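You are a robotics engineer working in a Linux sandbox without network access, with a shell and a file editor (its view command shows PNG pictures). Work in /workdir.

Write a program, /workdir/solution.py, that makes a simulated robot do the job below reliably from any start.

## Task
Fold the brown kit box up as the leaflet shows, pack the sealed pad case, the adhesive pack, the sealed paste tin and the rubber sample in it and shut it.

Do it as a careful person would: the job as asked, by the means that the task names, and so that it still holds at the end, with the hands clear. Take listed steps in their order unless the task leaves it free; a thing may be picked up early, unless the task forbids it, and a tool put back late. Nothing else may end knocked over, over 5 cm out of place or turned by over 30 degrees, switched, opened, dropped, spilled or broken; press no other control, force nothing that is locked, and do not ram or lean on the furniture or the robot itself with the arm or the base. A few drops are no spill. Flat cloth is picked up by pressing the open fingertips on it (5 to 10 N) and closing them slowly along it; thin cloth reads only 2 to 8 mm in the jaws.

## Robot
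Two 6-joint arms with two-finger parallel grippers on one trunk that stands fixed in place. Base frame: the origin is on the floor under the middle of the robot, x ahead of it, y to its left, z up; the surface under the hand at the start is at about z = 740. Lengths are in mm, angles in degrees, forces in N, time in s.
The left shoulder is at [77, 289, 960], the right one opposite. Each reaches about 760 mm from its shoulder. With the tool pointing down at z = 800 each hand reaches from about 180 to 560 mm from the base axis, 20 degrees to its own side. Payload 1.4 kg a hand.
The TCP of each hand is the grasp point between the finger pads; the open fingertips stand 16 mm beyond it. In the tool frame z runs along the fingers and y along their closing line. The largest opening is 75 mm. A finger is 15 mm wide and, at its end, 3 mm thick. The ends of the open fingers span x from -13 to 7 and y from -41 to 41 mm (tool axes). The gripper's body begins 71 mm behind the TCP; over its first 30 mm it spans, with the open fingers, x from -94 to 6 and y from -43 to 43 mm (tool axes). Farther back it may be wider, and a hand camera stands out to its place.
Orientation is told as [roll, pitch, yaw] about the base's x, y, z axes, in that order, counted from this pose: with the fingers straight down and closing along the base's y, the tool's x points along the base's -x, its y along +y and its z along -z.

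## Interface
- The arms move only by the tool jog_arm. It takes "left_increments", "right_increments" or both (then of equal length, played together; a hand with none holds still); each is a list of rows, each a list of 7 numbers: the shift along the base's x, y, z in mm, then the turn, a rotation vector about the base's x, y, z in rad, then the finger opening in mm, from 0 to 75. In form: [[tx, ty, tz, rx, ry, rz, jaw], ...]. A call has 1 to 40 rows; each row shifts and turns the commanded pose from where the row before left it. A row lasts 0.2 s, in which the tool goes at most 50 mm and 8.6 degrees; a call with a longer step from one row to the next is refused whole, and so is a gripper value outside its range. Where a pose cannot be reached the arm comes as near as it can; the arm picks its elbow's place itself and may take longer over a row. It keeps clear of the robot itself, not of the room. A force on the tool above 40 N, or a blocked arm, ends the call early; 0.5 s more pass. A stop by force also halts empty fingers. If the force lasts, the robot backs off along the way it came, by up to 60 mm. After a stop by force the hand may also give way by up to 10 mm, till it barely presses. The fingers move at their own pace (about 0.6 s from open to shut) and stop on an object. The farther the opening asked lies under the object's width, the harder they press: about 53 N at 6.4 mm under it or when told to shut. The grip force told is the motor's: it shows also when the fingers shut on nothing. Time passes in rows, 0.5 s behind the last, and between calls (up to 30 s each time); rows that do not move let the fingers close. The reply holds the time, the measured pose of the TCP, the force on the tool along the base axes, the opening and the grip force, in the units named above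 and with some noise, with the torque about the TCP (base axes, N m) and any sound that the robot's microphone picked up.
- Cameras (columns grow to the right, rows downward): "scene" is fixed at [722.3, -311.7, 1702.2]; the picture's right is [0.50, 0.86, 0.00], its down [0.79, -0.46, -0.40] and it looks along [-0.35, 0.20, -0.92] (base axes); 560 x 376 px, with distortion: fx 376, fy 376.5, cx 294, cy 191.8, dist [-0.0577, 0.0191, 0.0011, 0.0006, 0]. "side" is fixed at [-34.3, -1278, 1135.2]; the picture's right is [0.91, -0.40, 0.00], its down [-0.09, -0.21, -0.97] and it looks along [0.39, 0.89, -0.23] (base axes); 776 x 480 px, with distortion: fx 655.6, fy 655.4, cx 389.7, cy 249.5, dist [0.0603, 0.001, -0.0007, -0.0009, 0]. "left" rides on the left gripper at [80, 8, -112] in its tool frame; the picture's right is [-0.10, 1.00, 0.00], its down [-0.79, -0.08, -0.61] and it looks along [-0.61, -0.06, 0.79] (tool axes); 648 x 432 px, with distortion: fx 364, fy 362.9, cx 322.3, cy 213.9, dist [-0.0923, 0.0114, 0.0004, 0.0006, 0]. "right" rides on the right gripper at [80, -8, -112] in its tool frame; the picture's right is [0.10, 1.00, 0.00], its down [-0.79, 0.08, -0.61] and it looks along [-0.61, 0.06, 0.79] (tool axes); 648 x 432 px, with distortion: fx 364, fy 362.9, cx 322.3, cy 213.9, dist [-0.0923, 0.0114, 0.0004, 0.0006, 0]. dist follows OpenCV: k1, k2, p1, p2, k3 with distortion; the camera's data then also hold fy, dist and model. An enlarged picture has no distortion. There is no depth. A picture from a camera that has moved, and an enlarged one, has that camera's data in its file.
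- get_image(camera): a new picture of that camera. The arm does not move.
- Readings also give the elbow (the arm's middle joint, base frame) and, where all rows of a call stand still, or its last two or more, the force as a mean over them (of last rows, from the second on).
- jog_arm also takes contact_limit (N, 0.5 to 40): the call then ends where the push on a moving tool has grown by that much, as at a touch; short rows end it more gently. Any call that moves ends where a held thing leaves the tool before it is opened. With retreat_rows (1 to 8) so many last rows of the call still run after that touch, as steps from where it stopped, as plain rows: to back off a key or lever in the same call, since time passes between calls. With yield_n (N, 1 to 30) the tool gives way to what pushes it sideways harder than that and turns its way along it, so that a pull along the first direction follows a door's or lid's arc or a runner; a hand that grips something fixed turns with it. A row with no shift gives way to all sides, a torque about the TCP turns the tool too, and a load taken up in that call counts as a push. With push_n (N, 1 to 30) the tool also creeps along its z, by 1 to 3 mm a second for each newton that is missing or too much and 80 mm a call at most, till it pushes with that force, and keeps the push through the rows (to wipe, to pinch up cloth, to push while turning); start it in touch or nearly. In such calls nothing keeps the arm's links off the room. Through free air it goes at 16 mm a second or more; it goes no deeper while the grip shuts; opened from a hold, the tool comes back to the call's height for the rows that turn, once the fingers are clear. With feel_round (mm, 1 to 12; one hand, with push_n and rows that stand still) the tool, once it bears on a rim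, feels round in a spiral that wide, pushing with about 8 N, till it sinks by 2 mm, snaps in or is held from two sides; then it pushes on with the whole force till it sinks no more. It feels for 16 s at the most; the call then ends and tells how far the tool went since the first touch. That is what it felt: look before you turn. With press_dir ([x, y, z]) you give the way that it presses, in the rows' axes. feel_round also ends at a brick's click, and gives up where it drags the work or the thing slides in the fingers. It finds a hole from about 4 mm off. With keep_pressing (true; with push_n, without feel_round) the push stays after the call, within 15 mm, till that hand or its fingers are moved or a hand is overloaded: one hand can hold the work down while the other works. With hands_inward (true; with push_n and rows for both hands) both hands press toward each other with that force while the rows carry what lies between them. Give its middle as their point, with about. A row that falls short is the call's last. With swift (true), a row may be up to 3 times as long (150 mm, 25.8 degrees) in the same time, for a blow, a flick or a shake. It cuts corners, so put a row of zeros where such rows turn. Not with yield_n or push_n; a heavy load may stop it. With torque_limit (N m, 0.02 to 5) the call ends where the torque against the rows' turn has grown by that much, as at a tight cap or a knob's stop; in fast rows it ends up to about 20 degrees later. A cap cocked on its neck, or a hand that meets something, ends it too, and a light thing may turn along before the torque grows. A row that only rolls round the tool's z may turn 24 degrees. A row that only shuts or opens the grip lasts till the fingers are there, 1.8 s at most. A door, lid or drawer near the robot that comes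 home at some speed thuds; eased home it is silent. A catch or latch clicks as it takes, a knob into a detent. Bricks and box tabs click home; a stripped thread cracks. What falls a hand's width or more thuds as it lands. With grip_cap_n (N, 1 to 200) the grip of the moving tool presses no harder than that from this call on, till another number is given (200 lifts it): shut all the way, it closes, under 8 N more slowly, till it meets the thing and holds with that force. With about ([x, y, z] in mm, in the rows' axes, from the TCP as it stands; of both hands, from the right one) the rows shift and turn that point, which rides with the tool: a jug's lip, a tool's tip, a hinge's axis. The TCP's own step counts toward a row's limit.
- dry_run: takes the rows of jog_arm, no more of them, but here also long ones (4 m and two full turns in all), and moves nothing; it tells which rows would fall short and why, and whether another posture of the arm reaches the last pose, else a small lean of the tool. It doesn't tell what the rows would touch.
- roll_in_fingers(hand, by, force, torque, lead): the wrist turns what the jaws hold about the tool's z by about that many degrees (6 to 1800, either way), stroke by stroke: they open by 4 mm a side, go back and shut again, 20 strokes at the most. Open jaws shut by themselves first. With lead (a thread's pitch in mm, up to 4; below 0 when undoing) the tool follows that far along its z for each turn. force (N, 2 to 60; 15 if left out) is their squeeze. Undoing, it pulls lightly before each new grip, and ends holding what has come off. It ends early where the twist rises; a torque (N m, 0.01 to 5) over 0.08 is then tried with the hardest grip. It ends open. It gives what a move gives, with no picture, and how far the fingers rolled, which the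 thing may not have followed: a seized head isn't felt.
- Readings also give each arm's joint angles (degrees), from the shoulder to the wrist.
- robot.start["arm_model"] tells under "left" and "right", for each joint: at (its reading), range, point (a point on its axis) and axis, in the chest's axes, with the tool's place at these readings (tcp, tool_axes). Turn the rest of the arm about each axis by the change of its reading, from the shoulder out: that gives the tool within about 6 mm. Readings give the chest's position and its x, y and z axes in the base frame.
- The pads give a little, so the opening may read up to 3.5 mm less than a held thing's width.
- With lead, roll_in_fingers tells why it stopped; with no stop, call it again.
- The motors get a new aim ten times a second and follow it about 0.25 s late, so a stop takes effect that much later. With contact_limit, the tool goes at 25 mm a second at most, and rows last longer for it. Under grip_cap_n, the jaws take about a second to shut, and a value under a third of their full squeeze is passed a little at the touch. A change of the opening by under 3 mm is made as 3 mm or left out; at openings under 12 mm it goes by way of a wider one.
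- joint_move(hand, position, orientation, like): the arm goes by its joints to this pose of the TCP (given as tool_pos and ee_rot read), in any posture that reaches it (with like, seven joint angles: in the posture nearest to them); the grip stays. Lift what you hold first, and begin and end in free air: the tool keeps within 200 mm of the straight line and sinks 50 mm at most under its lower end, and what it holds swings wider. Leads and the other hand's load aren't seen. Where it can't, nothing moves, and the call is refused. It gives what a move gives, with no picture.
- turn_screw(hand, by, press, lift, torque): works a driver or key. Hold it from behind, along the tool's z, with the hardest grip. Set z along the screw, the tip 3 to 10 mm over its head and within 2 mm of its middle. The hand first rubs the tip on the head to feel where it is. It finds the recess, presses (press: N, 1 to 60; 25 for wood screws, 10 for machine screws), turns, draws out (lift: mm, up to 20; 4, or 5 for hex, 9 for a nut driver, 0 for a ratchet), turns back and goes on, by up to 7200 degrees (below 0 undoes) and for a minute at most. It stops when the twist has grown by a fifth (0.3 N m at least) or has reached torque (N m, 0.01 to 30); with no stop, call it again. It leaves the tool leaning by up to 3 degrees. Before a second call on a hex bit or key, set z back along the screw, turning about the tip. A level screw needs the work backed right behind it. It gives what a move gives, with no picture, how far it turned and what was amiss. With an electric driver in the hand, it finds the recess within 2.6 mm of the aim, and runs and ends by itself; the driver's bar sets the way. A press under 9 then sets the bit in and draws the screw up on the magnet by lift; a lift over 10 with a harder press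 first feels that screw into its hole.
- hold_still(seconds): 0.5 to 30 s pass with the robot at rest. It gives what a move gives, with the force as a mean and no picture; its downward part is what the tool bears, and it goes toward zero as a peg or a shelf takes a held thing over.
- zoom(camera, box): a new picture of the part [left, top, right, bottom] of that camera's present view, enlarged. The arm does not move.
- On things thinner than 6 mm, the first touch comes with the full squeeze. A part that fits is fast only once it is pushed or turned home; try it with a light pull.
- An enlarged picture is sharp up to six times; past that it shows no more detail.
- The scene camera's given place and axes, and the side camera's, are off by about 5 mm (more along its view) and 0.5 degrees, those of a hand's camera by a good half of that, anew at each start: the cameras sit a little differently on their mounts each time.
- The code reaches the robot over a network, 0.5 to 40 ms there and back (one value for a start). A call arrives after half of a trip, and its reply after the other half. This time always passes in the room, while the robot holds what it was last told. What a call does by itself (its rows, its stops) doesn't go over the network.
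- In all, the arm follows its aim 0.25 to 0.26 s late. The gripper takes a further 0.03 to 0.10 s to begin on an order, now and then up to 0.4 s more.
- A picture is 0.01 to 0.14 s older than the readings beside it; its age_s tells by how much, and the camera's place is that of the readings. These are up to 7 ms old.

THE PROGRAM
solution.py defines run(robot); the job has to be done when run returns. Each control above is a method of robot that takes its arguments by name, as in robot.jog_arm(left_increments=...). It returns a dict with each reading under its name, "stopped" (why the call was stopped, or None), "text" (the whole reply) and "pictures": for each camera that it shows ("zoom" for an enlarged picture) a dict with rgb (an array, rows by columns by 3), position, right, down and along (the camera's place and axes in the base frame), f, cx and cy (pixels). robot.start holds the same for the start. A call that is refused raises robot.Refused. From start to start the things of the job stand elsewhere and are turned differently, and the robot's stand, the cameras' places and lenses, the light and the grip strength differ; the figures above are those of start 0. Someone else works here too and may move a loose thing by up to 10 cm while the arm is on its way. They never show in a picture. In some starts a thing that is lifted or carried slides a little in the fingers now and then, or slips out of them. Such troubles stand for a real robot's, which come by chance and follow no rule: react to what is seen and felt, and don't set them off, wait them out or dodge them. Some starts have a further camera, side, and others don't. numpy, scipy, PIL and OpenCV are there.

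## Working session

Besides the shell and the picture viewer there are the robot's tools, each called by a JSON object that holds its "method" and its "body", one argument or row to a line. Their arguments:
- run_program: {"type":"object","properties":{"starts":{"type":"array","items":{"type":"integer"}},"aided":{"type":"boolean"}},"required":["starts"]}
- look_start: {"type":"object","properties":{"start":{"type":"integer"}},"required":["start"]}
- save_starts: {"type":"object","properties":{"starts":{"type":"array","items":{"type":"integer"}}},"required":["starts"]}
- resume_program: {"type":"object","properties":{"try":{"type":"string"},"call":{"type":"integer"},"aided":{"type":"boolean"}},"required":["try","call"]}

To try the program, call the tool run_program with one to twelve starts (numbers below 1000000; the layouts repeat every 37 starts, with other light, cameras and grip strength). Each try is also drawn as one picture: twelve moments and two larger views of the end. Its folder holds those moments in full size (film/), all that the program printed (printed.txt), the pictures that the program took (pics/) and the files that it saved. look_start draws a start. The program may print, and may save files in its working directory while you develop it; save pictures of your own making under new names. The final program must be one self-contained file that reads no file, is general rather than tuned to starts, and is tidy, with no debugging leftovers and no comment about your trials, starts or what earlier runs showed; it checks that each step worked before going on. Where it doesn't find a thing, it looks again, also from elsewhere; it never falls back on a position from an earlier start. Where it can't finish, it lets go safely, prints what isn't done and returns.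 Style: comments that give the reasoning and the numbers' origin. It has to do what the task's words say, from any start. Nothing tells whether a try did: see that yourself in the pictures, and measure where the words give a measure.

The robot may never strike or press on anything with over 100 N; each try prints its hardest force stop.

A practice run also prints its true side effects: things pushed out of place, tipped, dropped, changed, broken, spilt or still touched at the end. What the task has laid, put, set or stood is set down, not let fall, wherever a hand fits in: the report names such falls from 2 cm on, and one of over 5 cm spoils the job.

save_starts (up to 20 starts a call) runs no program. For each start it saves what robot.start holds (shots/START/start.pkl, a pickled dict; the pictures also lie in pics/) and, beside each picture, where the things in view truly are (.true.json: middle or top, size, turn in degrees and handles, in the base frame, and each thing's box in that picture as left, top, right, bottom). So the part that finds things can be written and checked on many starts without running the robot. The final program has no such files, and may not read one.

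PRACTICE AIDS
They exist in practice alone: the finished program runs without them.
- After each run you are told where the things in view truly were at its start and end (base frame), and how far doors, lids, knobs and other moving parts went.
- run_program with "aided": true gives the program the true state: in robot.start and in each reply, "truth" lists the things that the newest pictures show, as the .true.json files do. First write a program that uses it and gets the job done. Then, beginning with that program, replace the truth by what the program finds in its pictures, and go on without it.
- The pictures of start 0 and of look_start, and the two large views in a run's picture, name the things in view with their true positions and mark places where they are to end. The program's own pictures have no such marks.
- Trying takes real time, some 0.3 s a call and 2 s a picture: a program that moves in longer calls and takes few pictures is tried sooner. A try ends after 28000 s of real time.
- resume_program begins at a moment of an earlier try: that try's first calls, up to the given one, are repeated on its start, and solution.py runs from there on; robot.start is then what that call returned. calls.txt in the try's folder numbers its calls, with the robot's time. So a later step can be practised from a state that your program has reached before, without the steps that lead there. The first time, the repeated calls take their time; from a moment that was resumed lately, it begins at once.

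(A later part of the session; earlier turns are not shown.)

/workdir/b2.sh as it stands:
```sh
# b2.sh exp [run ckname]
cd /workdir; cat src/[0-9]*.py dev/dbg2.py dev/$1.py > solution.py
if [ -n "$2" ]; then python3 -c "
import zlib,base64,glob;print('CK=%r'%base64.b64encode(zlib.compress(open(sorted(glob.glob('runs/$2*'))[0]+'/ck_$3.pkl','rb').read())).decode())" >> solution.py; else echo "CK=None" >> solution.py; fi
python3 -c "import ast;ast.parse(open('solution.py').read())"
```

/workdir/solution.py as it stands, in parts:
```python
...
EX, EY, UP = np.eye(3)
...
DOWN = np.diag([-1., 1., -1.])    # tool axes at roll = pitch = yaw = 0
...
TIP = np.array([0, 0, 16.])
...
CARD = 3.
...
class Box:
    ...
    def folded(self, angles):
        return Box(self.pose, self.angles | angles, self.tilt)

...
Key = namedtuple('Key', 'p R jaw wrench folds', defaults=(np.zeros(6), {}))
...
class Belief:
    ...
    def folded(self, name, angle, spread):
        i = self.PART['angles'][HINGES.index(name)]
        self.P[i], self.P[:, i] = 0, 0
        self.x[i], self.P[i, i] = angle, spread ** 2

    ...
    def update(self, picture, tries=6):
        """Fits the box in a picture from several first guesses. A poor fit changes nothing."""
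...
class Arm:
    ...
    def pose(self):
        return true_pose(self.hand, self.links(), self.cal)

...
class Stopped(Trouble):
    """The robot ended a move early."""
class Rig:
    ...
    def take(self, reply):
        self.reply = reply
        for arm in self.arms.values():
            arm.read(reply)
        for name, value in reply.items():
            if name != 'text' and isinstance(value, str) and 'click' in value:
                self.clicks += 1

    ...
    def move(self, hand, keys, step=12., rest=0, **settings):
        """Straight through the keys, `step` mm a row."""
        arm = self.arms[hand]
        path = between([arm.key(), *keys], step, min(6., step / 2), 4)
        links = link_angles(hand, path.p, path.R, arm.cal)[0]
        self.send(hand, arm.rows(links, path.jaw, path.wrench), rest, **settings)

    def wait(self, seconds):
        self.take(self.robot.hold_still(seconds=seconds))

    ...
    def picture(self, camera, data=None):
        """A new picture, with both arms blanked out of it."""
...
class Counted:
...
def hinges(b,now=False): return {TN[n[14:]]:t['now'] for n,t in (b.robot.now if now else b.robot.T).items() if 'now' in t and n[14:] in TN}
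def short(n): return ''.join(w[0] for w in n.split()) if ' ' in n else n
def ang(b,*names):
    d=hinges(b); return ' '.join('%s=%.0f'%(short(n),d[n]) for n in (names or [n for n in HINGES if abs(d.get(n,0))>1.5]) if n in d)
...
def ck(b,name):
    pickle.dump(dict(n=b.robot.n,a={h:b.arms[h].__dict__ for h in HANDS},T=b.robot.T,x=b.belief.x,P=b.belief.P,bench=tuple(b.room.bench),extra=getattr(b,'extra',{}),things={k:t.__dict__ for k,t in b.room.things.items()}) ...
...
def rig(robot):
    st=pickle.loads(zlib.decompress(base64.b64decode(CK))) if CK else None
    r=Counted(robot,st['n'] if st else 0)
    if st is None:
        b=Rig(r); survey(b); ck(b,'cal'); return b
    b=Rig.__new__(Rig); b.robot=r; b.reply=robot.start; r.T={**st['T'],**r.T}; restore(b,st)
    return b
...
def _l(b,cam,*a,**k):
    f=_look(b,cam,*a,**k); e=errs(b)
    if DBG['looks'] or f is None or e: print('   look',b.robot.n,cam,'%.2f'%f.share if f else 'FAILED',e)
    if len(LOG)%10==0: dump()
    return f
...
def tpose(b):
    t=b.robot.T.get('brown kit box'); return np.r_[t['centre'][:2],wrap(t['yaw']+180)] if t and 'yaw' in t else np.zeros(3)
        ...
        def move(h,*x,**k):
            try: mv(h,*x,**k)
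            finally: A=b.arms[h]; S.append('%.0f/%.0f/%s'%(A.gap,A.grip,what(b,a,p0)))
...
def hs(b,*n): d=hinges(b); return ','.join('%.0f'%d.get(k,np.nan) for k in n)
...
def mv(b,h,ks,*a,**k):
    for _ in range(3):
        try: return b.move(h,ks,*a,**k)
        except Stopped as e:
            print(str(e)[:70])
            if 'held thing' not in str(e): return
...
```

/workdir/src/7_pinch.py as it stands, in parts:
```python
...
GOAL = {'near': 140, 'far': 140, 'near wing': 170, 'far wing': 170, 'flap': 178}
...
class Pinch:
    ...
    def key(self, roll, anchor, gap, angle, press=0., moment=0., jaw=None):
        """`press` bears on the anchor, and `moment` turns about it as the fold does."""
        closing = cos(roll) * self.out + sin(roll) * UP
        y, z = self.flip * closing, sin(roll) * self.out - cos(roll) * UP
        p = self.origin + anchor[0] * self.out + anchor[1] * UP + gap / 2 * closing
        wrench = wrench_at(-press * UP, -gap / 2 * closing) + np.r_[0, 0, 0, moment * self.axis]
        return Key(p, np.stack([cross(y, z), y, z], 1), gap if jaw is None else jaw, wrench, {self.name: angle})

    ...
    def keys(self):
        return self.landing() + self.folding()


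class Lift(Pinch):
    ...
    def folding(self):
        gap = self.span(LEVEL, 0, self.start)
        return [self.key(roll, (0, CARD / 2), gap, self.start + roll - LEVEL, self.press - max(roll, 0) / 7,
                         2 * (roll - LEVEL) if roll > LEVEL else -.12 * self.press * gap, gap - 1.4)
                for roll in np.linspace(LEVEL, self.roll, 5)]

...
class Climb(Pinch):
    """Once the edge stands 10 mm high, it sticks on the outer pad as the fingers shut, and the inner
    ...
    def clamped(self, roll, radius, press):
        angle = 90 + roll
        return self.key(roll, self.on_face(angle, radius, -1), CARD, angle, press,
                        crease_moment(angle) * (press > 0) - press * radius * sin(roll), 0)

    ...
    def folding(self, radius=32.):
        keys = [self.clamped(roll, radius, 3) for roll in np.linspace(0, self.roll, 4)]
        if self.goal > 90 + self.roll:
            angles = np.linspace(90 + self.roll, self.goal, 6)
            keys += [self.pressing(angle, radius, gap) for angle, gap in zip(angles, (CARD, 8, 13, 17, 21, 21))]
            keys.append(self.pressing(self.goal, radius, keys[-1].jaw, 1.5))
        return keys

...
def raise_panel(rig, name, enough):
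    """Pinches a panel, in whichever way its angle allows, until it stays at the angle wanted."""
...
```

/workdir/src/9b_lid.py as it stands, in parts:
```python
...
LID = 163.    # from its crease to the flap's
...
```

View /tmp/m.png

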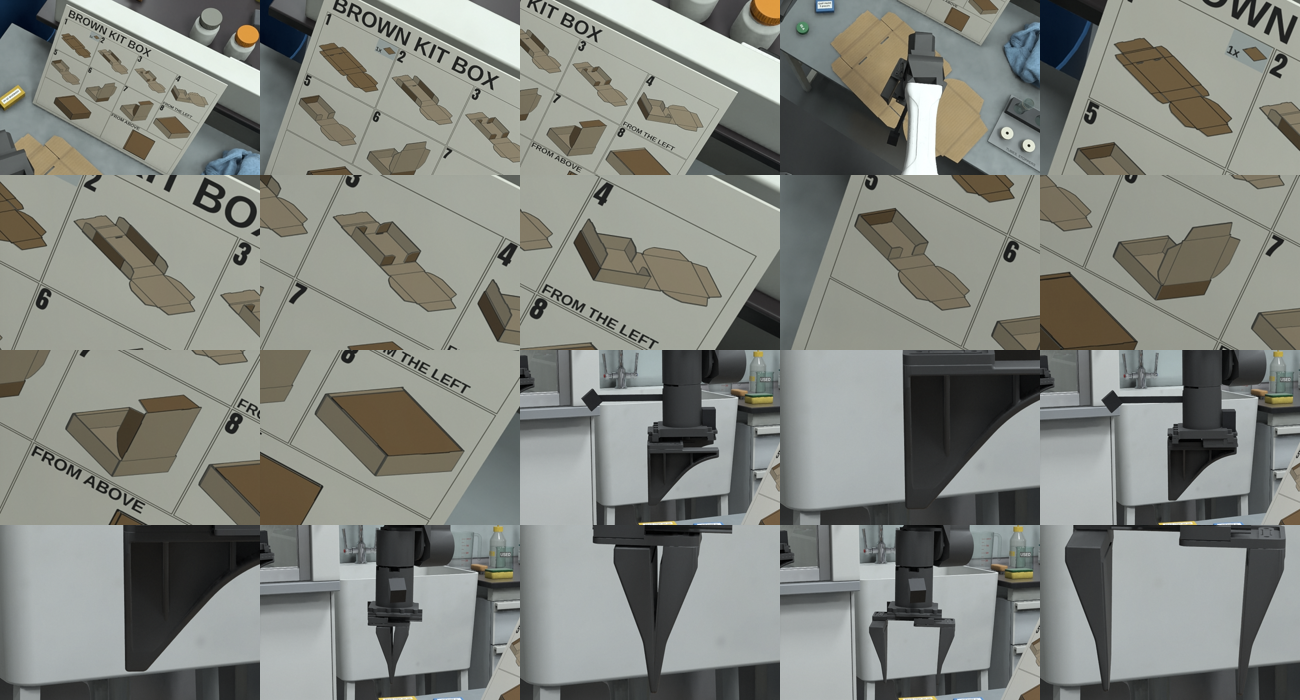

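```bash
cd /workdir
cat src/7_pinch.py
```

```text
# ---------------------------------------------------------------- folding with one hand
# A crease keeps about 0.56 of what it was bent beyond 11 degrees, and a few degrees more if it is held
# there. So each panel is lifted a little, then stood up, and then bent far past the upright.

DEPTH = {'near': 52.8, 'far': 52.8, 'near wing': 44.8, 'far wing': 44.8, 'flap': 45., 'top': 60.}
SPAN = {'near': (0, -60, 60), 'far': (0, -60, 60), 'flap': (0, -55, 55), 'near wing': (0, -30, 30), 'far wing': (0, -30, 30),
        'top': (-50, 50)}    # the inner wall is taken by a tab
GOAL = {'near': 140, 'far': 140, 'near wing': 170, 'far wing': 170, 'flap': 178}
PRESS = 19.    # as much as the arm gives at full stretch without counting as blocked
LIFTED = 12.5    # from this angle on an edge stands high enough for a fingertip to get a hold
LEVEL = -3.    # this roll puts the outer fingertip on the bench while the inner one is on the card


def spring_back(angle):
    return .56 * max(angle - 11, 0)


def crease_moment(angle):
    """What a crease as long as a side wall's asks for: 3 N mm for each degree that it would spring back."""
    return 3 * (angle - spring_back(angle))


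class Pinch:
    """A hand astride a crease. Places are (outward, up) from the crease. The inner fingertip,
    the anchor, pins the card; a roll of the hand lifts the outer one."""

    inset, press, clearance = 7., PRESS, 11.
    rolls = 40, 34, 28, 22

    def __init__(self, box, name, hand, along, flip, roll):
        origin, self.axis = box.crease(name)
        self.origin = (origin + along * self.axis) * [1, 1, 0] + (TABLE + CARD / 2) * UP
        self.out = cross(UP, self.axis)
        self.name, self.hand, self.flip, self.roll = name, hand, flip, roll
        self.depth, self.start = DEPTH[name], max(box.angles[name], 0)
        self.touch = name, PANELS[name].parent, 'floor', 'inner', name + ' front ear', name + ' back ear'

    def span(self, roll, inset, angle):
        """The opening at which the outer finger just touches the panel."""
        if angle - roll <= 90:
            return inset * cos(roll) + self.depth * cos(angle - roll) + CARD / 2 * (sin(angle - roll) - sin(roll))
        return (inset * sin(angle) + CARD / 2 * (1 - cos(angle))) / sin(angle - roll)

    def key(self, roll, anchor, gap, angle, press=0., moment=0., jaw=None):
        """`press` bears on the anchor, and `moment` turns about it as the fold does."""
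        closing = cos(roll) * self.out + sin(roll) * UP
        y, z = self.flip * closing, sin(roll) * self.out - cos(roll) * UP
        p = self.origin + anchor[0] * self.out + anchor[1] * UP + gap / 2 * closing
        wrench = wrench_at(-press * UP, -gap / 2 * closing) + np.r_[0, 0, 0, moment * self.axis]
        return Key(p, np.stack([cross(y, z), y, z], 1), gap if jaw is None else jaw, wrench, {self.name: angle})

    def landing(self):
        """Hover, come close, touch and press. On a flat panel the outer fingertip takes a share of the
        push at first, so that it is sure to reach the bench."""
        wide = min(75, self.span(LEVEL, self.inset, self.start) + self.clearance)
        stages = ((25 + self.depth * sin(self.start), 0, 0), (4, 0, 0), (-2, 1, .5), (0, .6 * self.press, .3), (0, self.press, .12))
        return [self.key(LEVEL, (-self.inset, CARD / 2 + height), wide, self.start, press, -share * press * wide * (self.start < 20))
                for height, press, share in stages]

    def leaving(self, roll, inset, angle):
        return [self.key(turned, (-inset, CARD / 2 + height), 75, angle, press)
                for turned, height, press in ((roll, 0, 3), (roll / 2, 8, 0), (0, 22 + self.depth * sin(angle), 0))]

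    def keys(self):
        return self.landing() + self.folding()


class Lift(Pinch):
    """The pad catches a flat panel's cut edge by only a millimetre, and creeps off it within seconds.
    With the anchor right on the crease the opening stays the same, so the roll can be quick."""

    inset, squeeze = 3., 13

    def folding(self):
        gap = self.span(LEVEL, 0, self.start)
        return [self.key(roll, (0, CARD / 2), gap, self.start + roll - LEVEL, self.press - max(roll, 0) / 7,
                         2 * (roll - LEVEL) if roll > LEVEL else -.12 * self.press * gap, gap - 1.4)
                for roll in np.linspace(LEVEL, self.roll, 5)]

    def work(self, rig):
        arm, keys = rig.arms[self.hand], self.folding()
        arm.jaw = 0
        rig.move(self.hand, [keys[0]._replace(jaw=0)], 3, rest=5, grip_cap_n=self.squeeze)
        arm.jaw = arm.gap - .8
        keys = [key._replace(jaw=arm.jaw) for key in keys]
        rig.belief.folded(self.name, max(self.start, 10), 7)
        rig.move(self.hand, keys[1:], 14, rest=2, grip_cap_n=200)
        rig.move(self.hand, keys[2:3], 10)
        rig.move(self.hand, self.leaving(self.roll / 2, 3, 18))


class Climb(Pinch):
    """Once the edge stands 10 mm high, it sticks on the outer pad as the fingers shut, and the inner
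    fingertip slides up the panel's face: the panel ends upright between the pads. Rolled further, it
    bends with the bench holding the rest of the blank down. From there on the outer fingertip alone
    presses it down, as it no longer slips on that slope."""

    press = 10.
    rolls = 55, 50, 45, 40, 34

    def __init__(self, box, name, hand, along, flip, roll):
        super().__init__(box, name, hand, along, flip, min(roll, GOAL[name] - 90))
        self.goal = GOAL[name] if PANELS[name].parent == 'lid' else 90 + self.roll

    def landing(self):
        height = self.depth * sin(self.start) - 15
        if height < 5:
            return super().landing()
        return [self.key(0, (self.depth * cos(self.start) / 2 - 30, height + above), 60, self.start) for above in (40, 0, 0)]

    def on_face(self, angle, radius, side):
        return np.array([cos(angle), sin(angle)]) * radius + side * CARD / 2 * np.array([sin(angle), -cos(angle)])

    def clamped(self, roll, radius, press):
        angle = 90 + roll
        return self.key(roll, self.on_face(angle, radius, -1), CARD, angle, press,
                        crease_moment(angle) * (press > 0) - press * radius * sin(roll), 0)

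    def pressing(self, angle, radius, gap, share=1.):
        """The push slants inward as far as the bench's friction (0.3) allows."""
        tip = self.on_face(angle, radius, 1)
        roll = np.interp(angle, [90 + self.roll, 175], [self.roll, -4])
        down = share * crease_moment(angle) / (.3 * tip[1] - tip[0])
        key = self.key(roll, tip - gap * np.array([cos(roll), sin(roll)]), gap, angle, jaw=gap * (gap > CARD))
        return key._replace(wrench=wrench_at(-down * (UP + .3 * sin(angle) * self.out), self.flip * gap / 2 * key.R[:, 1]))

    def folding(self, radius=32.):
        keys = [self.clamped(roll, radius, 3) for roll in np.linspace(0, self.roll, 4)]
        if self.goal > 90 + self.roll:
            angles = np.linspace(90 + self.roll, self.goal, 6)
            keys += [self.pressing(angle, radius, gap) for angle, gap in zip(angles, (CARD, 8, 13, 17, 21, 21))]
            keys.append(self.pressing(self.goal, radius, keys[-1].jaw, 1.5))
        return keys

    def work(self, rig):
        arm = rig.arms[self.hand]
        rig.belief.folded(self.name, (self.start + 45) / 2, 20)
        arm.jaw = 0
        if arm.wrench.any():
            rig.move(self.hand, [self.key(-2, (-1, CARD / 2), 24, self.start, self.press, jaw=0)], rest=2)
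        else:
            rig.move(self.hand, [self.clamped(0, self.depth - 15, 0)], 4, rest=3)
        for _ in range(2):    # the edge has carried the hand up, and does so further as the push eases
            radius = (arm.pose()[0] - self.origin) @ UP
            rig.move(self.hand, [self.clamped(-2, radius, 3)], 8)
        if not 1 < arm.gap < 4:
            raise Stopped(f'the {self.name} panel was not caught')
        radius = (arm.pose()[0] - self.origin) @ UP
        keys, hoped = self.folding(radius), spring_back(self.goal) + 9
        rig.belief.folded(self.name, hoped - 20, 20)
        rig.move(self.hand, keys[:4], 8)
        if keys[4:]:
            rig.move(self.hand, keys[4:], 14)
        rig.wait(6)
        rig.belief.folded(self.name, hoped, 7)
        upright = self.clamped(0, radius, 0)
        if keys[4:]:
            back = [self.pressing(angle, radius, keys[-1].jaw, share) for angle, share in ((self.goal, .8), (90 + self.roll, .4))]
            rig.move(self.hand, back + [self.key(0, (-20, radius), 36, hoped)], 8)
        else:
            rig.move(self.hand, [upright], 10)
        rig.move(self.hand, [Key(upright.p + 8 * self.out, upright.R, 60)], 6, rest=1)
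        rig.move(self.hand, [Key(upright.p + 8 * self.out + (75 - radius) * UP, upright.R, 60)])


def plan_pinch(room, box, floor, kind, name):
    def margin_of(grip, need):
        pinch = kind(box, name, *grip)
        return min(pinch.origin[0] - room.bench.edge - 6,
                   room.margin(pinch.hand, pinch.keys(), pinch.touch, need, box=box, other=room.parked(OTHER[pinch.hand])))

    rolls = [roll for roll in kind.rolls if roll >= 40 or kind is Lift or PANELS[name].parent != 'lid']
    grips = product(HANDS if name == 'top' else ['right'], SPAN[name], (1, -1), rolls)
    return best([((kind.rolls[0] - grip[3]) / 3 + abs(grip[1]) / 50, grip) for grip in grips], margin_of, floor)


def arrive(rig, hand, key):
    """Goes to a pose over the work and looks from there, which takes out what is left of the arm's
    error. False if the box no longer lies where the move was planned for."""
    planned = rig.room.box
    rig.park(OTHER[hand])
    rig.travel(hand, key, 1)
    return rig.look(hand) is not None and norm(rig.room.box.local(key.p) - planned.local(key.p)) < 15


def pinch(rig, kind, name, grip):
    hand = grip[0]
    if arrive(rig, hand, kind(rig.room.box, name, *grip).landing()[0]):
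        action = kind(rig.room.box, name, *grip)
        try:
            rig.move(hand, action.landing()[1:2], rest=1)
            rig.settle(hand)
            rig.move(hand, action.landing()[2:], 4)
            action.work(rig)
        except Stopped as stop:
            print(stop)
            rig.escape(hand)
            rig.belief.moved(8)
        rig.belief.moved(9)
    inspect(rig, hand, name)


def wall_keys(box, name, along, flip, lean):
    """Over a standing wall, astride it, and shut on it. A wall that leans out is pulled upright."""
    origin, axis = box.crease(name)
    out = cross(UP, axis)
    R = turn(lean * out) @ np.stack([-flip * axis, flip * out, -UP], 1)
    p = origin + along * axis + 32 * UP
    return [Key(p + 12 * out + 45 * UP, R, 75), Key(p + 12 * out, R, 75), Key(p + 4 * out, R, 30), Key(p, R, 0)]


def plan_shift(room, goal):
    def margin_of(grip, need):
        touch = grip[0], grip[0] + ' front ear', grip[0] + ' back ear', 'top', 'inner'
        return min(room.margin('right', wall_keys(box, *grip), touch, need, box=box, other=room.parked('left'))
                   for box in (room.box, Box(goal, room.box.angles)))

    walls = [name for name in ('near', 'far') if room.box.angles[name] > 50]
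    return best([(abs(grip[1]) / 50 + abs(grip[3]) / 5, grip)
                 for grip in product(walls, (0, -50, 50), (1, -1), (0, 20, -20))], margin_of)[0]


def shift(rig, goal, grip):
    """Takes the box by a standing wall and slides it."""
    room, arm, planned = rig.room, rig.arms['right'], rig.room.box
    if arrive(rig, 'right', wall_keys(planned, *grip)[0]):
        keys = wall_keys(room.box, *grip)
        try:
            rig.move('right', keys[1:2])
            rig.move('right', keys[2:], 4, rest=3)
            if 1 < arm.gap < 5:
                keys = wall_keys(Box(goal, room.box.angles), *grip)
                rig.belief.moved(0, (goal + planned.pose) / 2)
                rig.move('right', keys[3:], 6, rest=1)
                rig.belief.moved(0, goal)
            rig.move('right', keys[1:2], 6, rest=1, grip_cap_n=200)
            rig.move('right', keys[:1])
        except Stopped as stop:
            print(stop)
            rig.escape('right')
            rig.belief.moved(25)
        rig.belief.moved(8)
        rig.belief.folded(grip[0], planned.angles[grip[0]], 3)
    inspect(rig, 'right')


def make_room(rig, planner, *task, good=-1.):
    """A plan for the task. If there is no good one, the box is first slid to where there is."""
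    room = rig.room
    for _ in range(3):
        plan, score = planner(room, room.box, -np.inf, *task)
        move, score = None, score + 3
        if plan is not None and score - 3 > good:
            break
        costs = [(norm((pose - room.box.pose) * [1, 1, 2]) / 50 + abs(pose[2]) / 6, pose) for pose in room.places()]
        for cost, pose in sorted(costs, key=lambda place: place[0]):
            there, gain = planner(room, Box(pose, room.box.angles), score + cost, *task)
            grip = there and plan_shift(room, pose)
            if grip:
                move, score = (pose, grip), gain - cost
        if move is None:
            break
        shift(rig, *move)
        good = -12
    else:
        plan = planner(room, room.box, -np.inf, *task)[0]
    if plan is None:
        raise Trouble(f'no room for the hands ({task[-1]})')
    return plan


def raise_panel(rig, name, enough):
    """Pinches a panel, in whichever way its angle allows, until it stays at the angle wanted."""
    for _ in range(8):
        angle = rig.room.box.angles[name]
        if angle >= enough:
            return
        kind = Lift if angle < LIFTED else Climb
        pinch(rig, kind, name, make_room(rig, plan_pinch, kind, name))
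    raise Trouble(f'the {name} panel does not stay up')


def raise_sides(rig):
    """The wall with more room comes first; the box can then be slid by it to make room for the other."""
    room = rig.room
    for name in sorted(('far', 'near'), key=lambda name: -min(plan_pinch(room, room.box, -99, kind, name)[1] for kind in (Lift, Climb))
                       - 4 * (name == 'far')):
        raise_panel(rig, name, 56)
```

```bash
cd /workdir; cat src/8_ears.py src/9_front.py; ls dev; cat dev/y6.py dev/z2.py dev/z3.py dev/z4.py; cat runs/082_start33/printed.txt | cut -c1-220
```

```text
# ---------------------------------------------------------------- the ears

EARS = [name for name in HINGES if name.endswith(' ear')]
# How far an ear is turned, and how far it has to stay in. A rising wall pushes the front ears further in,
# as the side walls can still give. Behind, it would jam under an ear that is 3 degrees short of square.
EAR_TURN = {name: (168, 87.5) if 'back' in name else (150, 70) for name in EARS}


def ear_keys(box, name, hand, flip, lead):
    """Over an ear, astride it, shut on it, turned round its crease, and off it. The shutting fingers may
    already bend it by `lead`, which also turns the box by a quarter of that. The hand presses the side wall
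    down along its whole length, so that the box does not turn along."""
    wall, (s, t), start = PANELS[name].parent, np.sign(PANELS[name].pivot[:2]), box.angles[name]
    goal = EAR_TURN[name][0]

    def place(lean, angle, height):
        R, origin = box.folded({wall: lean, name: angle}).frames()[name]
        return origin + R @ [s * (91.5 + height), t * (83.3 + 44 + 4 * flip), CARD / 2], R

    def key(angle, jaw, press=0.):
        p, R = place(89, angle, 32)
        x, z = flip * t * R[:, 1], -s * R[:, 0]
        return Key(p, np.stack([x, cross(z, x), z], 1), jaw, wrench_at(-press * UP, box.crease(wall)[0] - p), {name: min(angle, goal)})

    rest = spring_back(goal) + 4
    first, last = key(start + lead, 0), key(rest, 40)
    astride = Key(place(box.angles[wall], start, 40)[0] * [1, 1, 0] + first.p[2] * UP, first.R, 50)
    return ([astride._replace(p=astride.p + 45 * UP), astride, first]
            + [key(angle, 0, 12) for angle in np.linspace(start + lead, goal + lead / 4, 8)]
            + [key(angle, 0, press) for angle, press in ((rest + 45, 8), (rest + 20, 5), (rest, 0))] + [last, last._replace(p=last.p + 50 * UP)])


def plan_ear(room, box, floor, name):
    def margin_of(grip, need):
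        return room.margin(grip[0], ear_keys(box, name, *grip), (name, PANELS[name].parent), need, room.parked(OTHER[grip[0]]), box)

    return best([(grip[2] / 10 + (grip[0] == 'left'), grip) for grip in product(HANDS, (1, -1), (0, 15, 30))], margin_of, floor)


def fold_ear(rig, name, grip):
    hand, wall = grip[0], PANELS[name].parent
    if arrive(rig, hand, ear_keys(rig.room.box, name, *grip)[0]):
        keys = ear_keys(rig.room.box, name, *grip)
        try:
            rig.move(hand, keys[1:2])
            rig.move(hand, keys[2:3], 4, rest=3)
            if rig.arms[hand].gap < 1:
                raise Stopped(f'the {name} was not caught')
            rig.belief.folded(name, EAR_TURN[name][1] + 6, 10)
            rig.move(hand, keys[3:11], 14)
            rig.wait(7 if 'back' in name else 3)
            rig.move(hand, keys[11:14], 14)
            rig.move(hand, keys[14:15], rest=2)
            rig.move(hand, keys[15:])
        except Stopped as stop:
            print(stop)
            rig.escape(hand)
        rig.belief.moved(10)
        rig.belief.folded(wall, rig.room.box.angles[wall], 3)
    inspect(rig, hand, name, sure=3)


def fold_ears(rig):
    """The ear with most room goes first, so that the box is slid as seldom as can be."""
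    room = rig.room
    for _ in range(10):
        left = [name for name in EARS if room.box.angles[name] < EAR_TURN[name][1]]
        if not left:
            return
        name = max(left, key=lambda name: plan_ear(room, room.box, -99, name)[1])
        fold_ear(rig, name, make_room(rig, plan_ear, name))
    raise Trouble('the ears do not stay folded in')


# ---------------------------------------------------------------- the front wall, with two hands

def hold_keys(box, *grip):
    """Shut on a side wall, keeping it upright and pressing it on the bench."""
    keys = wall_keys(box, *grip)
    origin, axis = box.crease(grip[0])
    keys[-1] = keys[-1]._replace(R=turn(-2 * axis) @ keys[-1].R)
    return keys + [keys[-1]._replace(wrench=wrench_at(-12 * UP, box.crease(grip[0])[0] - keys[-1].p), folds={grip[0]: 90})]


def plan_hold(room, box, floor, work, touch):
    """The best way for the right hand to hold the box while the left one goes through `work`."""
    def margin_of(grip, need):
        keys = hold_keys(box, *grip)
        margin = room.margin('right', keys, [grip[0]], need, room.parked('left'), box)
        if margin < need:
            return margin
        return min(margin, room.margin('left', work, touch, need, room.arms['right'].shape(keys[-1]), box))

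    return best([(abs(grip[1]) / 25 + abs(grip[3]) / 10, grip)
                 for grip in product(('near', 'far'), (0, 30, -30), (1, -1), (0, 20, -20, 35, -35))], margin_of, floor)


def hold(rig, grip):
    if not arrive(rig, 'right', hold_keys(rig.room.box, *grip)[0]):
        return False
    keys = hold_keys(rig.room.box, *grip)
    rig.move('right', keys[1:2])
    rig.move('right', keys[2:4], 4, rest=3)
    rig.move('right', keys[4:])
    rig.belief.folded(grip[0], 89, 2)
    rig.belief.moved(3)
    return 1 < rig.arms['right'].gap < 5


def let_go(rig, grip):
    keys = hold_keys(rig.room.box, *grip)
    rig.move('right', [rig.arms['right'].key()._replace(wrench=np.zeros(6))])
    rig.move('right', keys[1:2], 6, rest=1)
    rig.move('right', keys[:1])


def front_keys(box, along, flip, lean, tilt):
    """The inner fingertip goes under the lifted edge of the inner wall and carries it round. The front wall
    has the longer lever and rises first. Then the other finger comes behind it, and the two roll the inner
    wall over the ears and squeeze it home."""
    u, v = box.axes[:, 0], box.axes[:, 1]
    start = box.angles['top'] + box.angles['inner']

    def key(front, top, inner, radius, roll, gap, force, outward=0., inward=0., off=0.):
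        folds = {'front': front, 'top': top, 'inner': inner}
        R, t = box.folded(folds).frames()['inner']
        tip = t + R @ [along, PANELS['inner'].pivot[1] + radius, -off]
        turned = turn(-roll * u) @ turn(lean * v)
        y, z = turned @ v, -turned @ UP
        gap = (88 - box.local(tip)[1]) / cos(roll) if gap is None else gap
        return Key(tip + gap / 2 * y, np.stack([flip * cross(y, z), flip * y, z], 1), gap,
                   wrench_at(R @ [0, outward, force], -gap / 2 * y) + wrench_at(-inward * v, gap / 2 * y), folds)

    def level(out, height, push=0.):
        return key(0, start, 0, 0, tilt, 0, 0)._replace(p=box.point(along, 139.5 + out, height), wrench=wrench_at(push * (UP - v)))

    edge, low = 57.2 * cos(start), np.clip(57.2 * sin(start) - 9, 4, 9)
    keys = [level(edge + 45, 65), level(edge + 14, low + 2), level(edge - 4, low), level(14, 9, 2)]
    #                               front top inner radius roll gap force outward inward off
    keys += [key(*row) for row in ((12, 30, 4, 10, tilt, 0, 3.2, .5, .5, 2), (30, 28, 2, 10, tilt, 0, 4.5, .5, 0, 2),
                                   (55, 28, 2, 10, tilt, 0, 4, .3, 0, 2), (85, 28, 2, 10, tilt, 15, 3.5, 0, 0, 1),
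                                   (87, 55, 6, 10, 30, 30, 11, -2.5), (87, 80, 10, 10, 25, 34, 17, -2), (87, 94, 13, 10, 22, 34, 21),
                                   (89, 75, 6, 12, 25, 34, 6), (89, 70, 6, 30, 25, None, 4, 2, 2), (89, 85, 22, 30, 12, None, 9),
                                   (89, 85, 55, 30, 0, None, 7, 3, 7), (89, 85, 80, 30, 0, None, 7, 4, 9), (89, 88, 92, 30, 0, None, 7, 4, 9))]
    shut = keys[-1]._replace(jaw=6, wrench=wrench_at(-1 * v - 10 * UP))
    free = Key(shut.p, shut.R, 40, folds=shut.folds)
    return keys + [shut, free, free._replace(p=free.p + 60 * UP)]


def plan_front(room, box, floor, name):
    touch = 'front', 'top', 'inner', 'near front ear', 'far front ear'

    def margin_of(grip, need):
        return room.margin('left', front_keys(box, *grip), touch, need, room.parked('right'), box)

    grip, score = best([(abs(grip[0]) / 20 + abs(grip[2]) / 8 + (42 - grip[3]) / 6, grip)
                        for grip in product((0, -30), (1, -1), (0, -15, -30), (42, 30))], margin_of, floor)
    if grip is None:
        return None, floor
    pin, other = plan_hold(room, box, floor, front_keys(box, *grip), touch)
    return pin and (grip, pin), min(score, other)
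bench.pkl
cal1.py
cal2.py
cal3.py
ctl.py
dbg.py
dbg2.py
dry.py
e1.py
e10.py
e11.py
e12.py
e2.py
e3.py
e4.py
e5.py
e6.py
e7.py
e8.py
e9.py
ed.py
est.py
front_wedge.py
furn.py
g1.py
g2.py
g3.py
g4.py
h1.py
h2.py
kin.py
lib0.py
mont.py
off.py
ortho.py
tl.py
vis.py
x1.py
x10.py
x11.py
x12.py
x13.py
x2.py
x3.py
x4.py
x5.py
x6.py
x7.py
x8.py
x9.py
y1.py
y2.py
y3.py
y4.py
y5.py
y6.py
y7.py
y8.py
z1.py
z2.py
z3.py
z4.py
z5.py
zz.py
def run(robot):
    b=rig(robot)
    if 'ears' not in b.extra:
        b.look('scene'); raise_sides(b)
        for n in ('far','near'): raise_panel(b,n,77)
        ck(b,'sides'); raise_panel(b,'top',LIFTED); ck(b,'walls'); fold_ears(b); print(ang(b)); b.extra['ears']=1; ck(b,'ears')
    grip,pin=(-30, 1, -15, 42), ('far', 0, 1, 0); print(grip,pin)
    print(hold(b,pin)); b.travel('left',front_keys(b.room.box,*grip)[0],1); b.look('left')
    keys=front_keys(b.room.box,*grip); A=b.arms['left']; p0=tpose(b)
    for i,k in enumerate(keys[1:]):
        try: b.move('left',[k],6,rest=1 if i<7 else 15 if i==10 else 3)
        except Stopped as e: print(e); break
        p,R=A.pose(); i>2 and print(i+1,hs(b,'front','top','inner','near','far','near front ear','far front ear'),'A',b.room.box.local(p-R[:,1]*grip[1]*A.gap/2).round(),'err',(b.room.box.axes.T@(p-k.p)).round(),'g%.0f/%.0f'%(A.gap,A.grip),(tpose(b)-p0).any()*(tpose(b)-p0))
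        if i in(8,10,13): zoom_at(b,'scene',b.room.box.point(0,90,30),150)
    let_go(b,pin); b.park('left'); print(ang(b)); ck(b,'front'); zoom_at(b,'scene',b.room.box.point(0,50,30),150)
def pkeys(box,along,lean,roll,v0=79.5):
    u,v=box.axes[:,0],box.axes[:,1]
    R=turn(roll*u)@turn(lean*v)@tool(box.pose[2]-90); p=box.point(along,v0,57.5)
    return [Key(p-40*R[:,2],R,0),Key(p+6*UP,R,0),Key(p,R,0,wrench_at(-3*UP))]+[Key(p,R,0,wrench_at(-f*UP)) for f in (8,12,16,20,24,28,32)]
def run(robot):
    b=rig(robot); L,A=b.arms['left'],b.arms['right']; box=b.room.box; room=b.room
    opts=[]; print('lag',A.aim-A.q); A.restart()
    for g in product((55,65,75),(15,25,35),(0,10,-10)):
        m=room.margin('right',pkeys(box,*g)[:7],('front','top','inner','far','far front ear')); opts.append((round(m,1),g,min(room.why,key=room.why.get)))
    print(sorted(opts)[::-1][:4]); g=(65,15,10)
    b.travel('right',pkeys(box,*g)[0],1); b.look('right'); box=b.room.box
    k=L.key(); mv(b,'left',[k._replace(jaw=8.5,wrench=wrench_at(-3*UP))],rest=3); print('L',L.gap,L.grip,H(b))
    for i,k in enumerate(pkeys(box,*g)[1:]):
        try: b.move('right',[k],5,rest=2)
        except Stopped as e: print(str(e)[:100]); break
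        if i==0: b.settle('right')
        print(i,H(b),box.local(A.pose()[0]),'F%.0f'%-A.force()[2],b.reply['right_contact_force'],L.gap,L.grip,[x for x in b.reply['text'].split('\n') if 'lick' in x or 'ound' in x])
        if i==2: tipzoom(b,'right',UP,30,True)
    ck(b,'pressed')
    mv(b,'right',pkeys(box,*g)[2::-1]); print('off',H(b))
    k=L.key(); mv(b,'left',[k._replace(jaw=35,wrench=np.zeros(6))],rest=3); print('open',H(b))
    mv(b,'left',[k._replace(p=k.p+70*UP,jaw=35,wrench=np.zeros(6))]); b.picture('right'); b.picture('scene'); print('end',H(b))
def pkeys(box,along,lean,roll,v0=79.5,yaw=-90):
    u,v=box.axes[:,0],box.axes[:,1]
    R=turn(roll*u)@turn(lean*v)@tool(box.pose[2]+yaw); p=box.point(along,v0,57.5)
    return [Key(p-40*R[:,2],R,0),Key(p+6*UP,R,0),Key(p,R,0,wrench_at(-3*UP))]+[Key(p,R,0,wrench_at(-f*UP)) for f in (8,12,16,20,24,28,32)]
def snd(b): return [x for x in b.reply['text'].split('\n') if 'lick' in x or 'ound' in x]
def run(robot):
    b=rig(robot); L,A=b.arms['left'],b.arms['right']; box=b.room.box; room=b.room; g=(65,15,10)
    mv(b,'right',pkeys(box,*g)[2::-1]); k=L.key(); mv(b,'left',[k._replace(jaw=35,wrench=np.zeros(6))],rest=3)
    mv(b,'left',[k._replace(p=k.p+70*UP,jaw=35,wrench=np.zeros(6))]); b.picture('scene'); truthify(b); b.park('left'); g=(0,0,0,78.5,90)
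    b.travel('right',pkeys(box,*g)[0],1); b.look('right'); box=b.room.box; ck(b,'latched')
    for i,k in enumerate(pkeys(box,*g)[1:]):
        try: b.move('right',[k],5,rest=2)
        except Stopped as e: print(str(e)[:200]); break
        if i==0: b.settle('right')
        print(i,H(b),box.local(A.pose()[0]),b.reply['right_contact_force'][2],snd(b))
    b.wait(10); print(H(b),snd(b))
    mv(b,'right',pkeys(box,*g)[2::-1]); b.picture('right'); print('off',H(b)); b.wait(30); b.picture('right'); print(H(b)); ck(b,'front')
def run(robot):
    b=rig(robot); A=b.arms['right']
    def lag(t):
        k=A.key(); out=[]
        for d in (30,-30): b.move('right',[k._replace(p=k.p+[d,d,30+d/2])],rest=1); b.move('right',[k],rest=1); out.append(A.p-A.sent[0])
        print(t,np.mean(out,0))
    lag('before')
    p,R=A.sent; r=b.robot.joint_move(hand='right',position=(p-R@TIP).tolist(),orientation=Rotation.from_matrix(R@DOWN).as_euler('xyz',degrees=True).tolist()); b.take(r); print(r['text'][:60],r['stopped'],A.p-p,b.robot.t)
    lag('after')
    for n,e in (('far wing',88),('flap',100),('near wing',88)):
        try: raise_panel(b,n,e)
        except Trouble as t: print(t)
        ck(b,short(n))
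    print(ang(b))
before [-2.7  0.1 -9.9]
time_s: 571.5
left_tool_pos: [262.7, 347.8, 946.0]
left_ee_r None [-1.7 -1.3 -2. ] 571.5
after [-1.3 -1.4 -1.7]
   look 314 right 0.98 top:78/90~1
Lift fw ('right', 0, 1, 40) | 59/0/1 58/0/1 46/8/1 44/0/4 44/0/4 75/0/4 => 4 d 0 -1 0 t602
   look 328 right 0.99 top:78/90~1
   look 330 right 0.99 top:78/90~1
Lift fw ('right', 0, 1, 40) | 58/0/4 58/0/4 46/8/4 44/0/11 44/0/11 75/0/11 => 11 d 1 0 0 t624
Lift fw ('right', 0, 1, 40) | 59/0/11 58/0/11 46/10/11 44/0/54 45/5/30 75/0/25 => 25 d 0 -1 0 t644
   look 362 right 0.76 fw:94/70~5
   look 364 right 0.84 fw:93/70~4
Climb fw ('right', -30, -1, 40) | 60/0/25 60/0/25 2/53/84 2/53/86 2/52/86 2/53/129 22/0/86 36/0/70 60/0/70 60/0/70 => 70 d -12 1 -1 t687
   look 368 right 0.70 top:69/90~4 inner:107/90~4
   look 375 right 0.84 top:69/90~4 inner:108/90~3
shift [ 388. -186.    0.] ('near', 0, 1, 0) | 74/0/89 2/53/90 2/53/90 75/0/90 75/0/90 => 90 d 21 -1 10 t703
   look 395 right 0.99 top:69/90~4
Climb fw ('right', 0, 1, 55) | 60/0/70 60/0/70 2/53/90 2/53/88 2/53/88 2/53/145 22/1/172 36/0/102 60/0/102 60/0/102 => 102 d 10 3 -1 t750
CK fw 395
   look 397 right 0.76 top:69/90~3 inner:108/90~3
   look 404 right 0.85 top:70/90~3 inner:107/90~3
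shift [ 417. -142.    0.] ('near', 0, 1, 0) | 74/0/90 2/53/90 2/53/90 75/0/90 75/0/90 => 90 d 19 42 1 t766
Lift flap ('right', 55, -1, 40) | 58/0/0 58/0/0 46/13/0 45/0/16 46/0/16 75/0/16 => 16 d 0 -1 0 t791
Climb flap ('right', 55, -1, 55) | 61/0/16 61/0/16 2/53/85 2/53/87 2/53/87 2/53/145 21/0/172 37/0/103 60/0/103 60/0/103 => 103 d -1 -2 1 t830
CK flap 437
   look 451 right 0.96 nw:11/15~2
Lift nw ('right', 0, 1, 40) | 60/0/0 60/0/0 49/14/1 47/0/15 48/0/15 75/0/15 => 15 d -1 0 -1 t854
Lift nw ('right', 0, 1, 40) | 59/0/15 59/0/15 44/14/15 42/2/60 42/4/37 75/0/28 => 28 d -1 0 0 t878
   look 467 right 0.82 top:68/90~2 inner:108/90~2
   look 474 right 0.99 top:68/90~2 inner:108/90~2
shift [ 397. -136.    0.] ('near', 0, 1, 0) | 75/0/90 2/53/90 2/53/90 74/0/90 74/0/90 => 90 d -16 8 0 t896
Climb nw ('right', 0, 1, 40) | 58/0/28 58/1/28 2/53/85 2/53/86 2/53/86 2/53/129 21/0/82 36/0/68 60/0/68 60/0/68 => 68 d 12 2 1 t933
   look 495 right 0.76 top:68/90~2 inner:108/90~2
   look 502 right 0.93 top:68/90~2 inner:108/90~2
shift [ 357. -151.    0.] ('far', 0, 1, 0) | 74/0/89 2/53/89 2/53/89 75/0/89 75/0/89 => 89 d -53 -12 0 t953
Climb nw ('right', 0, 1, 45) | 60/0/68 60/0/68 2/53/90 2/53/89 2/53/88 2/52/136 22/0/88 36/0/73 60/0/73 60/0/73 => 73 d 13 0 2 t994
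Climb nw ('right', 0, 1, 40) | 60/0/73 60/0/73 2/53/90 2/54/90 2/53/90 2/53/130 22/0/172 36/0/100 60/0/100 60/0/100 => 100 d 2 -1 1 t1030
CK nw 540
front=90 top=90 inner=90 flap=103 near=90 nfe=90 nbe=73 nw=100 far=89 ffe=90 fbe=80 fw=102
```

```bash
cd /workdir; cat > dev/z6.py <<'EOF'
GOAL.update({'flap':95})
_ci=Climb.__init__
def _c(s,*a): _ci(s,*a); s.goal=90+s.roll
Climb.__init__=_c
_cw=Climb.work
PLAN={'far wing':[(1,0),(1,6),(1,25),(1,90)],'near wing':[(1,0),(4,0),(4,0),(1,30)]}
def _w(s,b):
    if s.name not in PLAN: return _cw(s,b)
    arm=b.arms[s.hand]; arm.jaw=0
    if arm.wrench.any(): b.move(s.hand,[s.key(-2,(-1,CARD/2),24,s.start,s.press,jaw=0)],rest=2)
    else: b.move(s.hand,[s.clamped(0,s.depth-15,0)],4,rest=3)
    for _ in range(2):
        radius=(arm.pose()[0]-s.origin)@UP; b.move(s.hand,[s.clamped(-2,radius,3)],8)
    if not 1<arm.gap<4: raise Stopped('not caught')
    radius=(arm.pose()[0]-s.origin)@UP; keys=s.folding(radius); up=s.clamped(0,radius,0); out=[]
    for n,t in PLAN[s.name]:
        mv(b,s.hand,[up],4,rest=3)
        for i in range(n):
            mv(b,s.hand,keys[:4],12)
            if t: 
                for _ in range(int(np.ceil(t/30))): b.wait(min(t,30))
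            a=hs(b,s.name); mv(b,s.hand,[up],12)
        mv(b,s.hand,[Key(up.p+8*s.out,up.R,40)],6,rest=3); b.picture(s.hand); out.append((n,t,a,hs(b,s.name)))
    print('HOLD',s.name,s.roll,out); b.wait(20); print(hs(b,s.name))
    b.move(s.hand,[Key(up.p+8*s.out+(75-radius)*UP,up.R,60)]); b.belief.folded(s.name,hinges(b)[s.name],3)
Climb.work=_w
def run(robot):
    b=rig(robot); A=b.arms['right']
    p,R=A.sent; b.take(b.robot.joint_move(hand='right',position=(p-R@TIP).tolist(),orientation=Rotation.from_matrix(R@DOWN).as_euler('xyz',degrees=True).tolist()))
    for n,e in (('far wing',60),('flap',40),('near wing',60)):
        try: raise_panel(b,n,e)
        except Trouble as t: print(t)
        ck(b,short(n))
    print(ang(b),tpose(b))
EOF
sed -i "s/if roll >= 40 or kind is Lift or PANELS\[name\].parent != 'lid'\]/if roll >= 40 or kind is Lift or 'wing' not in name]/" src/7_pinch.py
sh b2.sh z6 081 front; sed -i "s/print('   look',b.robot.n,cam,'%.2f'%f.share if f else 'FAILED',e)/pass/" solution.py
```

```text
(no output)
```

{"method": "resume_program", "body": {
  "try": "081_start33",
  "call": 291,
  "aided": true
}}

```text
start 33: the program ran to its end; ended at 1053 s after 182 calls; force stops 0; side effects: none; picture: runs/085_start33/film.png
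truly, at the start (base frame, mm): brown kit box middle [395.0, -208.0, 741.0], turned 160.0 degrees; sealed pad case middle [507.0, 35.0, 749.0], turned 76.0 degrees; brown kit box inside top [395.0, -210.0, 743.0], turned 160.0 degrees; adhesive pack middle [636.0, 83.0, 750.0], turned -141.0 degrees; sealed paste tin middle [348.0, 70.0, 749.0], turned -6.0 degrees; rubber sample middle [280.0, 130.0, 749.0], turned 110.0 degrees; brown kit box right side middle [284.0, -168.0, 741.0], turned to -0.0 degrees (shut 90.0, open 0.0); brown kit box front wall middle [434.0, -102.0, 741.0], turned to -0.0 degrees (shut 90.0, open 0.0); brown kit box right front ear middle [323.0, -62.0, 741.0], turned to -0.0 degrees (shut 90.0, open 0.0); brown kit box wall top middle [445.0, -74.0, 741.0], turned to -0.0 degrees (shut 90.0, open 0.0); brown kit box back wall middle [357.0, -315.0, 741.0], turned to -0.0 degrees (shut 90.0, open 0.0); brown kit box inner wall middle [455.0, -46.0, 741.0], turned to -0.0 degrees (shut 90.0, open 0.0); brown kit box right back ear middle [246.0, -273.0, 741.0], turned to 0.0 degrees (shut 90.0, open 0.0); brown kit box left side middle [506.0, -249.0, 741.0], turned to 0.0 degrees (shut 90.0, open 0.0); brown kit box left front ear middle [545.0, -143.0, 741.0], turned to -0.0 degrees (shut 90.0, open 0.0); brown kit box left back ear middle [468.0, -354.0, 741.0], turned to 0.0 degrees (shut 90.0, open 0.0)
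truly, at the end (base frame, mm): brown kit box middle [409.0, -148.0, 741.0], turned 180.0 degrees; sealed pad case middle [507.0, 35.0, 749.0], turned 76.0 degrees; brown kit box inside top [409.0, -150.0, 743.0], turned 180.0 degrees; adhesive pack middle [636.0, 83.0, 750.0], turned -141.0 degrees; sealed paste tin middle [348.0, 70.0, 749.0], turned -6.0 degrees; rubber sample middle [280.0, 130.0, 749.0], turned 110.0 degrees; brown kit box lid flap middle [406.0, -463.0, 759.0], turned to 54.1 degrees (shut 90.0, open 0.0); brown kit box right lid wing middle [315.0, -372.0, 762.0], turned to 76.7 degrees (shut 90.0, open 0.0); brown kit box lid middle [407.0, -369.0, 741.0], turned to -0.0 degrees (shut 90.0, open 0.0); brown kit box left lid wing middle [498.0, -373.0, 762.0], turned to 77.1 degrees (shut 90.0, open 0.0); bored stopper middle [380.0, -618.0, 762.0], turned -90.0 degrees; ageing tube middle [465.0, -618.0, 803.0], turned -90.0 degrees; brown kit box back wall middle [408.0, -261.0, 741.0], turned to 0.0 degrees (shut 90.0, open 0.0); brown kit box right back ear middle [344.0, -239.0, 768.0], turned to 72.9 degrees (shut 90.0, open 0.0); brown kit box left back ear middle [471.0, -237.0, 768.0], turned to 79.5 degrees (shut 90.0, open 0.0); bored stopper middle [380.0, -688.0, 762.0], turned -90.0 degrees
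truly, parts that move: brown kit box right side turns from 90 (shut) to 0 (open) degrees: -0 at the start, -0 to 89.3 on the way, 89.2 at the end; brown kit box front wall turns from 90 (shut) to 0 (open) degrees: -0 at the start, -0 to 89.5 on the way, 89.5 at the end; brown kit box right front ear turns from 90 (shut) to 0 (open) degrees: -0 at the start, -0 to 89.6 on the way, 89.6 at the end; brown kit box wall top turns from 90 (shut) to 0 (open) degrees: -0 at the start, -0 to 89.8 on the way, 89.5 at the end; brown kit box back wall turns from 90 (shut) to 0 (open) degrees: -0 at the start, -0.6 to 0.3 on the way, 0 at the end; brown kit box inner wall turns from 90 (shut) to 0 (open) degrees: -0 at the start, -0 to 89.7 on the way, 89.7 at the end; brown kit box right back ear turns from 90 (shut) to 0 (open) degrees: 0 at the start, 0 to 72.9 on the way, 72.9 at the end; brown kit box left side turns from 90 (shut) to 0 (open) degrees: 0 at the start, 0 to 89.5 on the way, 89.4 at the end
Lift fw ('right', 0, 1, 40) | 59/0/1 58/0/1 46/14/1 44/0/14 45/0/14 75/0/14 => 14 d 0 -1 0 t589
HOLD far wing 40 [(1, 0, '129', '65'), (1, 6, '131', '77'), (1, 25, '130', '77'), (1, 90, '131', '78')]
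78
Climb fw ('right', 0, 1, 40) | 61/0/14 61/0/14 6/53/68 2/53/86 2/53/86 2/53/89 2/53/129 2/53/93 40/0/65 2/53/90 2/53/130 2/53/94 40/0/77 2/53/90 2/53/129 2/53/93 40/0/77 2/53/90 2/53/130 2/54/93 40/0/78 60/0/78 => 78 d 8 -7 -1 t779
CK fw 346
shift [ 353. -151.    0.] ('far', 0, 1, 0) | 74/0/89 2/53/89 2/53/90 75/0/90 75/0/90 => 90 d -35 44 11 t799
Lift flap ('right', 0, -1, 40) | 59/0/0 58/0/0 45/12/1 43/1/44 43/3/22 75/0/19 => 19 d 0 -1 0 t819
Climb flap ('right', 0, -1, 55) | 61/0/19 61/0/19 2/53/85 2/53/87 2/53/87 2/53/95 2/53/90 60/0/55 60/0/55 => 55 d 4 2 0 t842
CK flap 381
shift [ 413. -140.    0.] ('far', 0, 1, 0) | 75/0/90 2/53/90 2/53/90 75/0/90 75/0/90 => 90 d 57 9 0 t859
Lift nw ('right', 0, 1, 40) | 59/0/0 59/0/0 44/14/0 42/0/7 42/0/7 75/0/7 => 7 d 0 0 0 t886
Lift nw ('right', 0, 1, 40) | 59/0/7 59/0/7 46/10/7 45/0/48 44/0/20 75/0/19 => 19 d -1 0 -1 t908
shift [ 393. -135.    0.] ('near', 0, 1, 0) | => 89 d 0 0 0 t927
HOLD near wing 40 [(1, 0, '128', '65'), (4, 0, '132', '74'), (4, 0, '131', '76'), (1, 30, '130', '77')]
77
Climb nw ('right', 0, 1, 40) | 62/0/19 62/0/19 2/53/83 2/53/85 2/53/87 2/53/89 2/53/128 2/53/90 40/0/65 2/53/88 2/53/127 2/53/94 2/53/132 2/52/93 2/53/132 2/53/93 2/53/132 2/53/94 40/0/74 2/53/90 2/53/129 2/53/93 2/53/131 2/53/93 2/53/132 2/53/93 2/53/131 2/53/93 40/0/76 2/53/90 2/53/130 2/53/92 40/0/77 60/0/77 => 77 d -2 -5 1 t1053
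CK nw 473
front=90 top=90 inner=90 flap=54 near=89 nfe=90 nbe=73 nw=77 far=89 ffe=90 fbe=80 fw=77 [ 409. -148.    0.]
```

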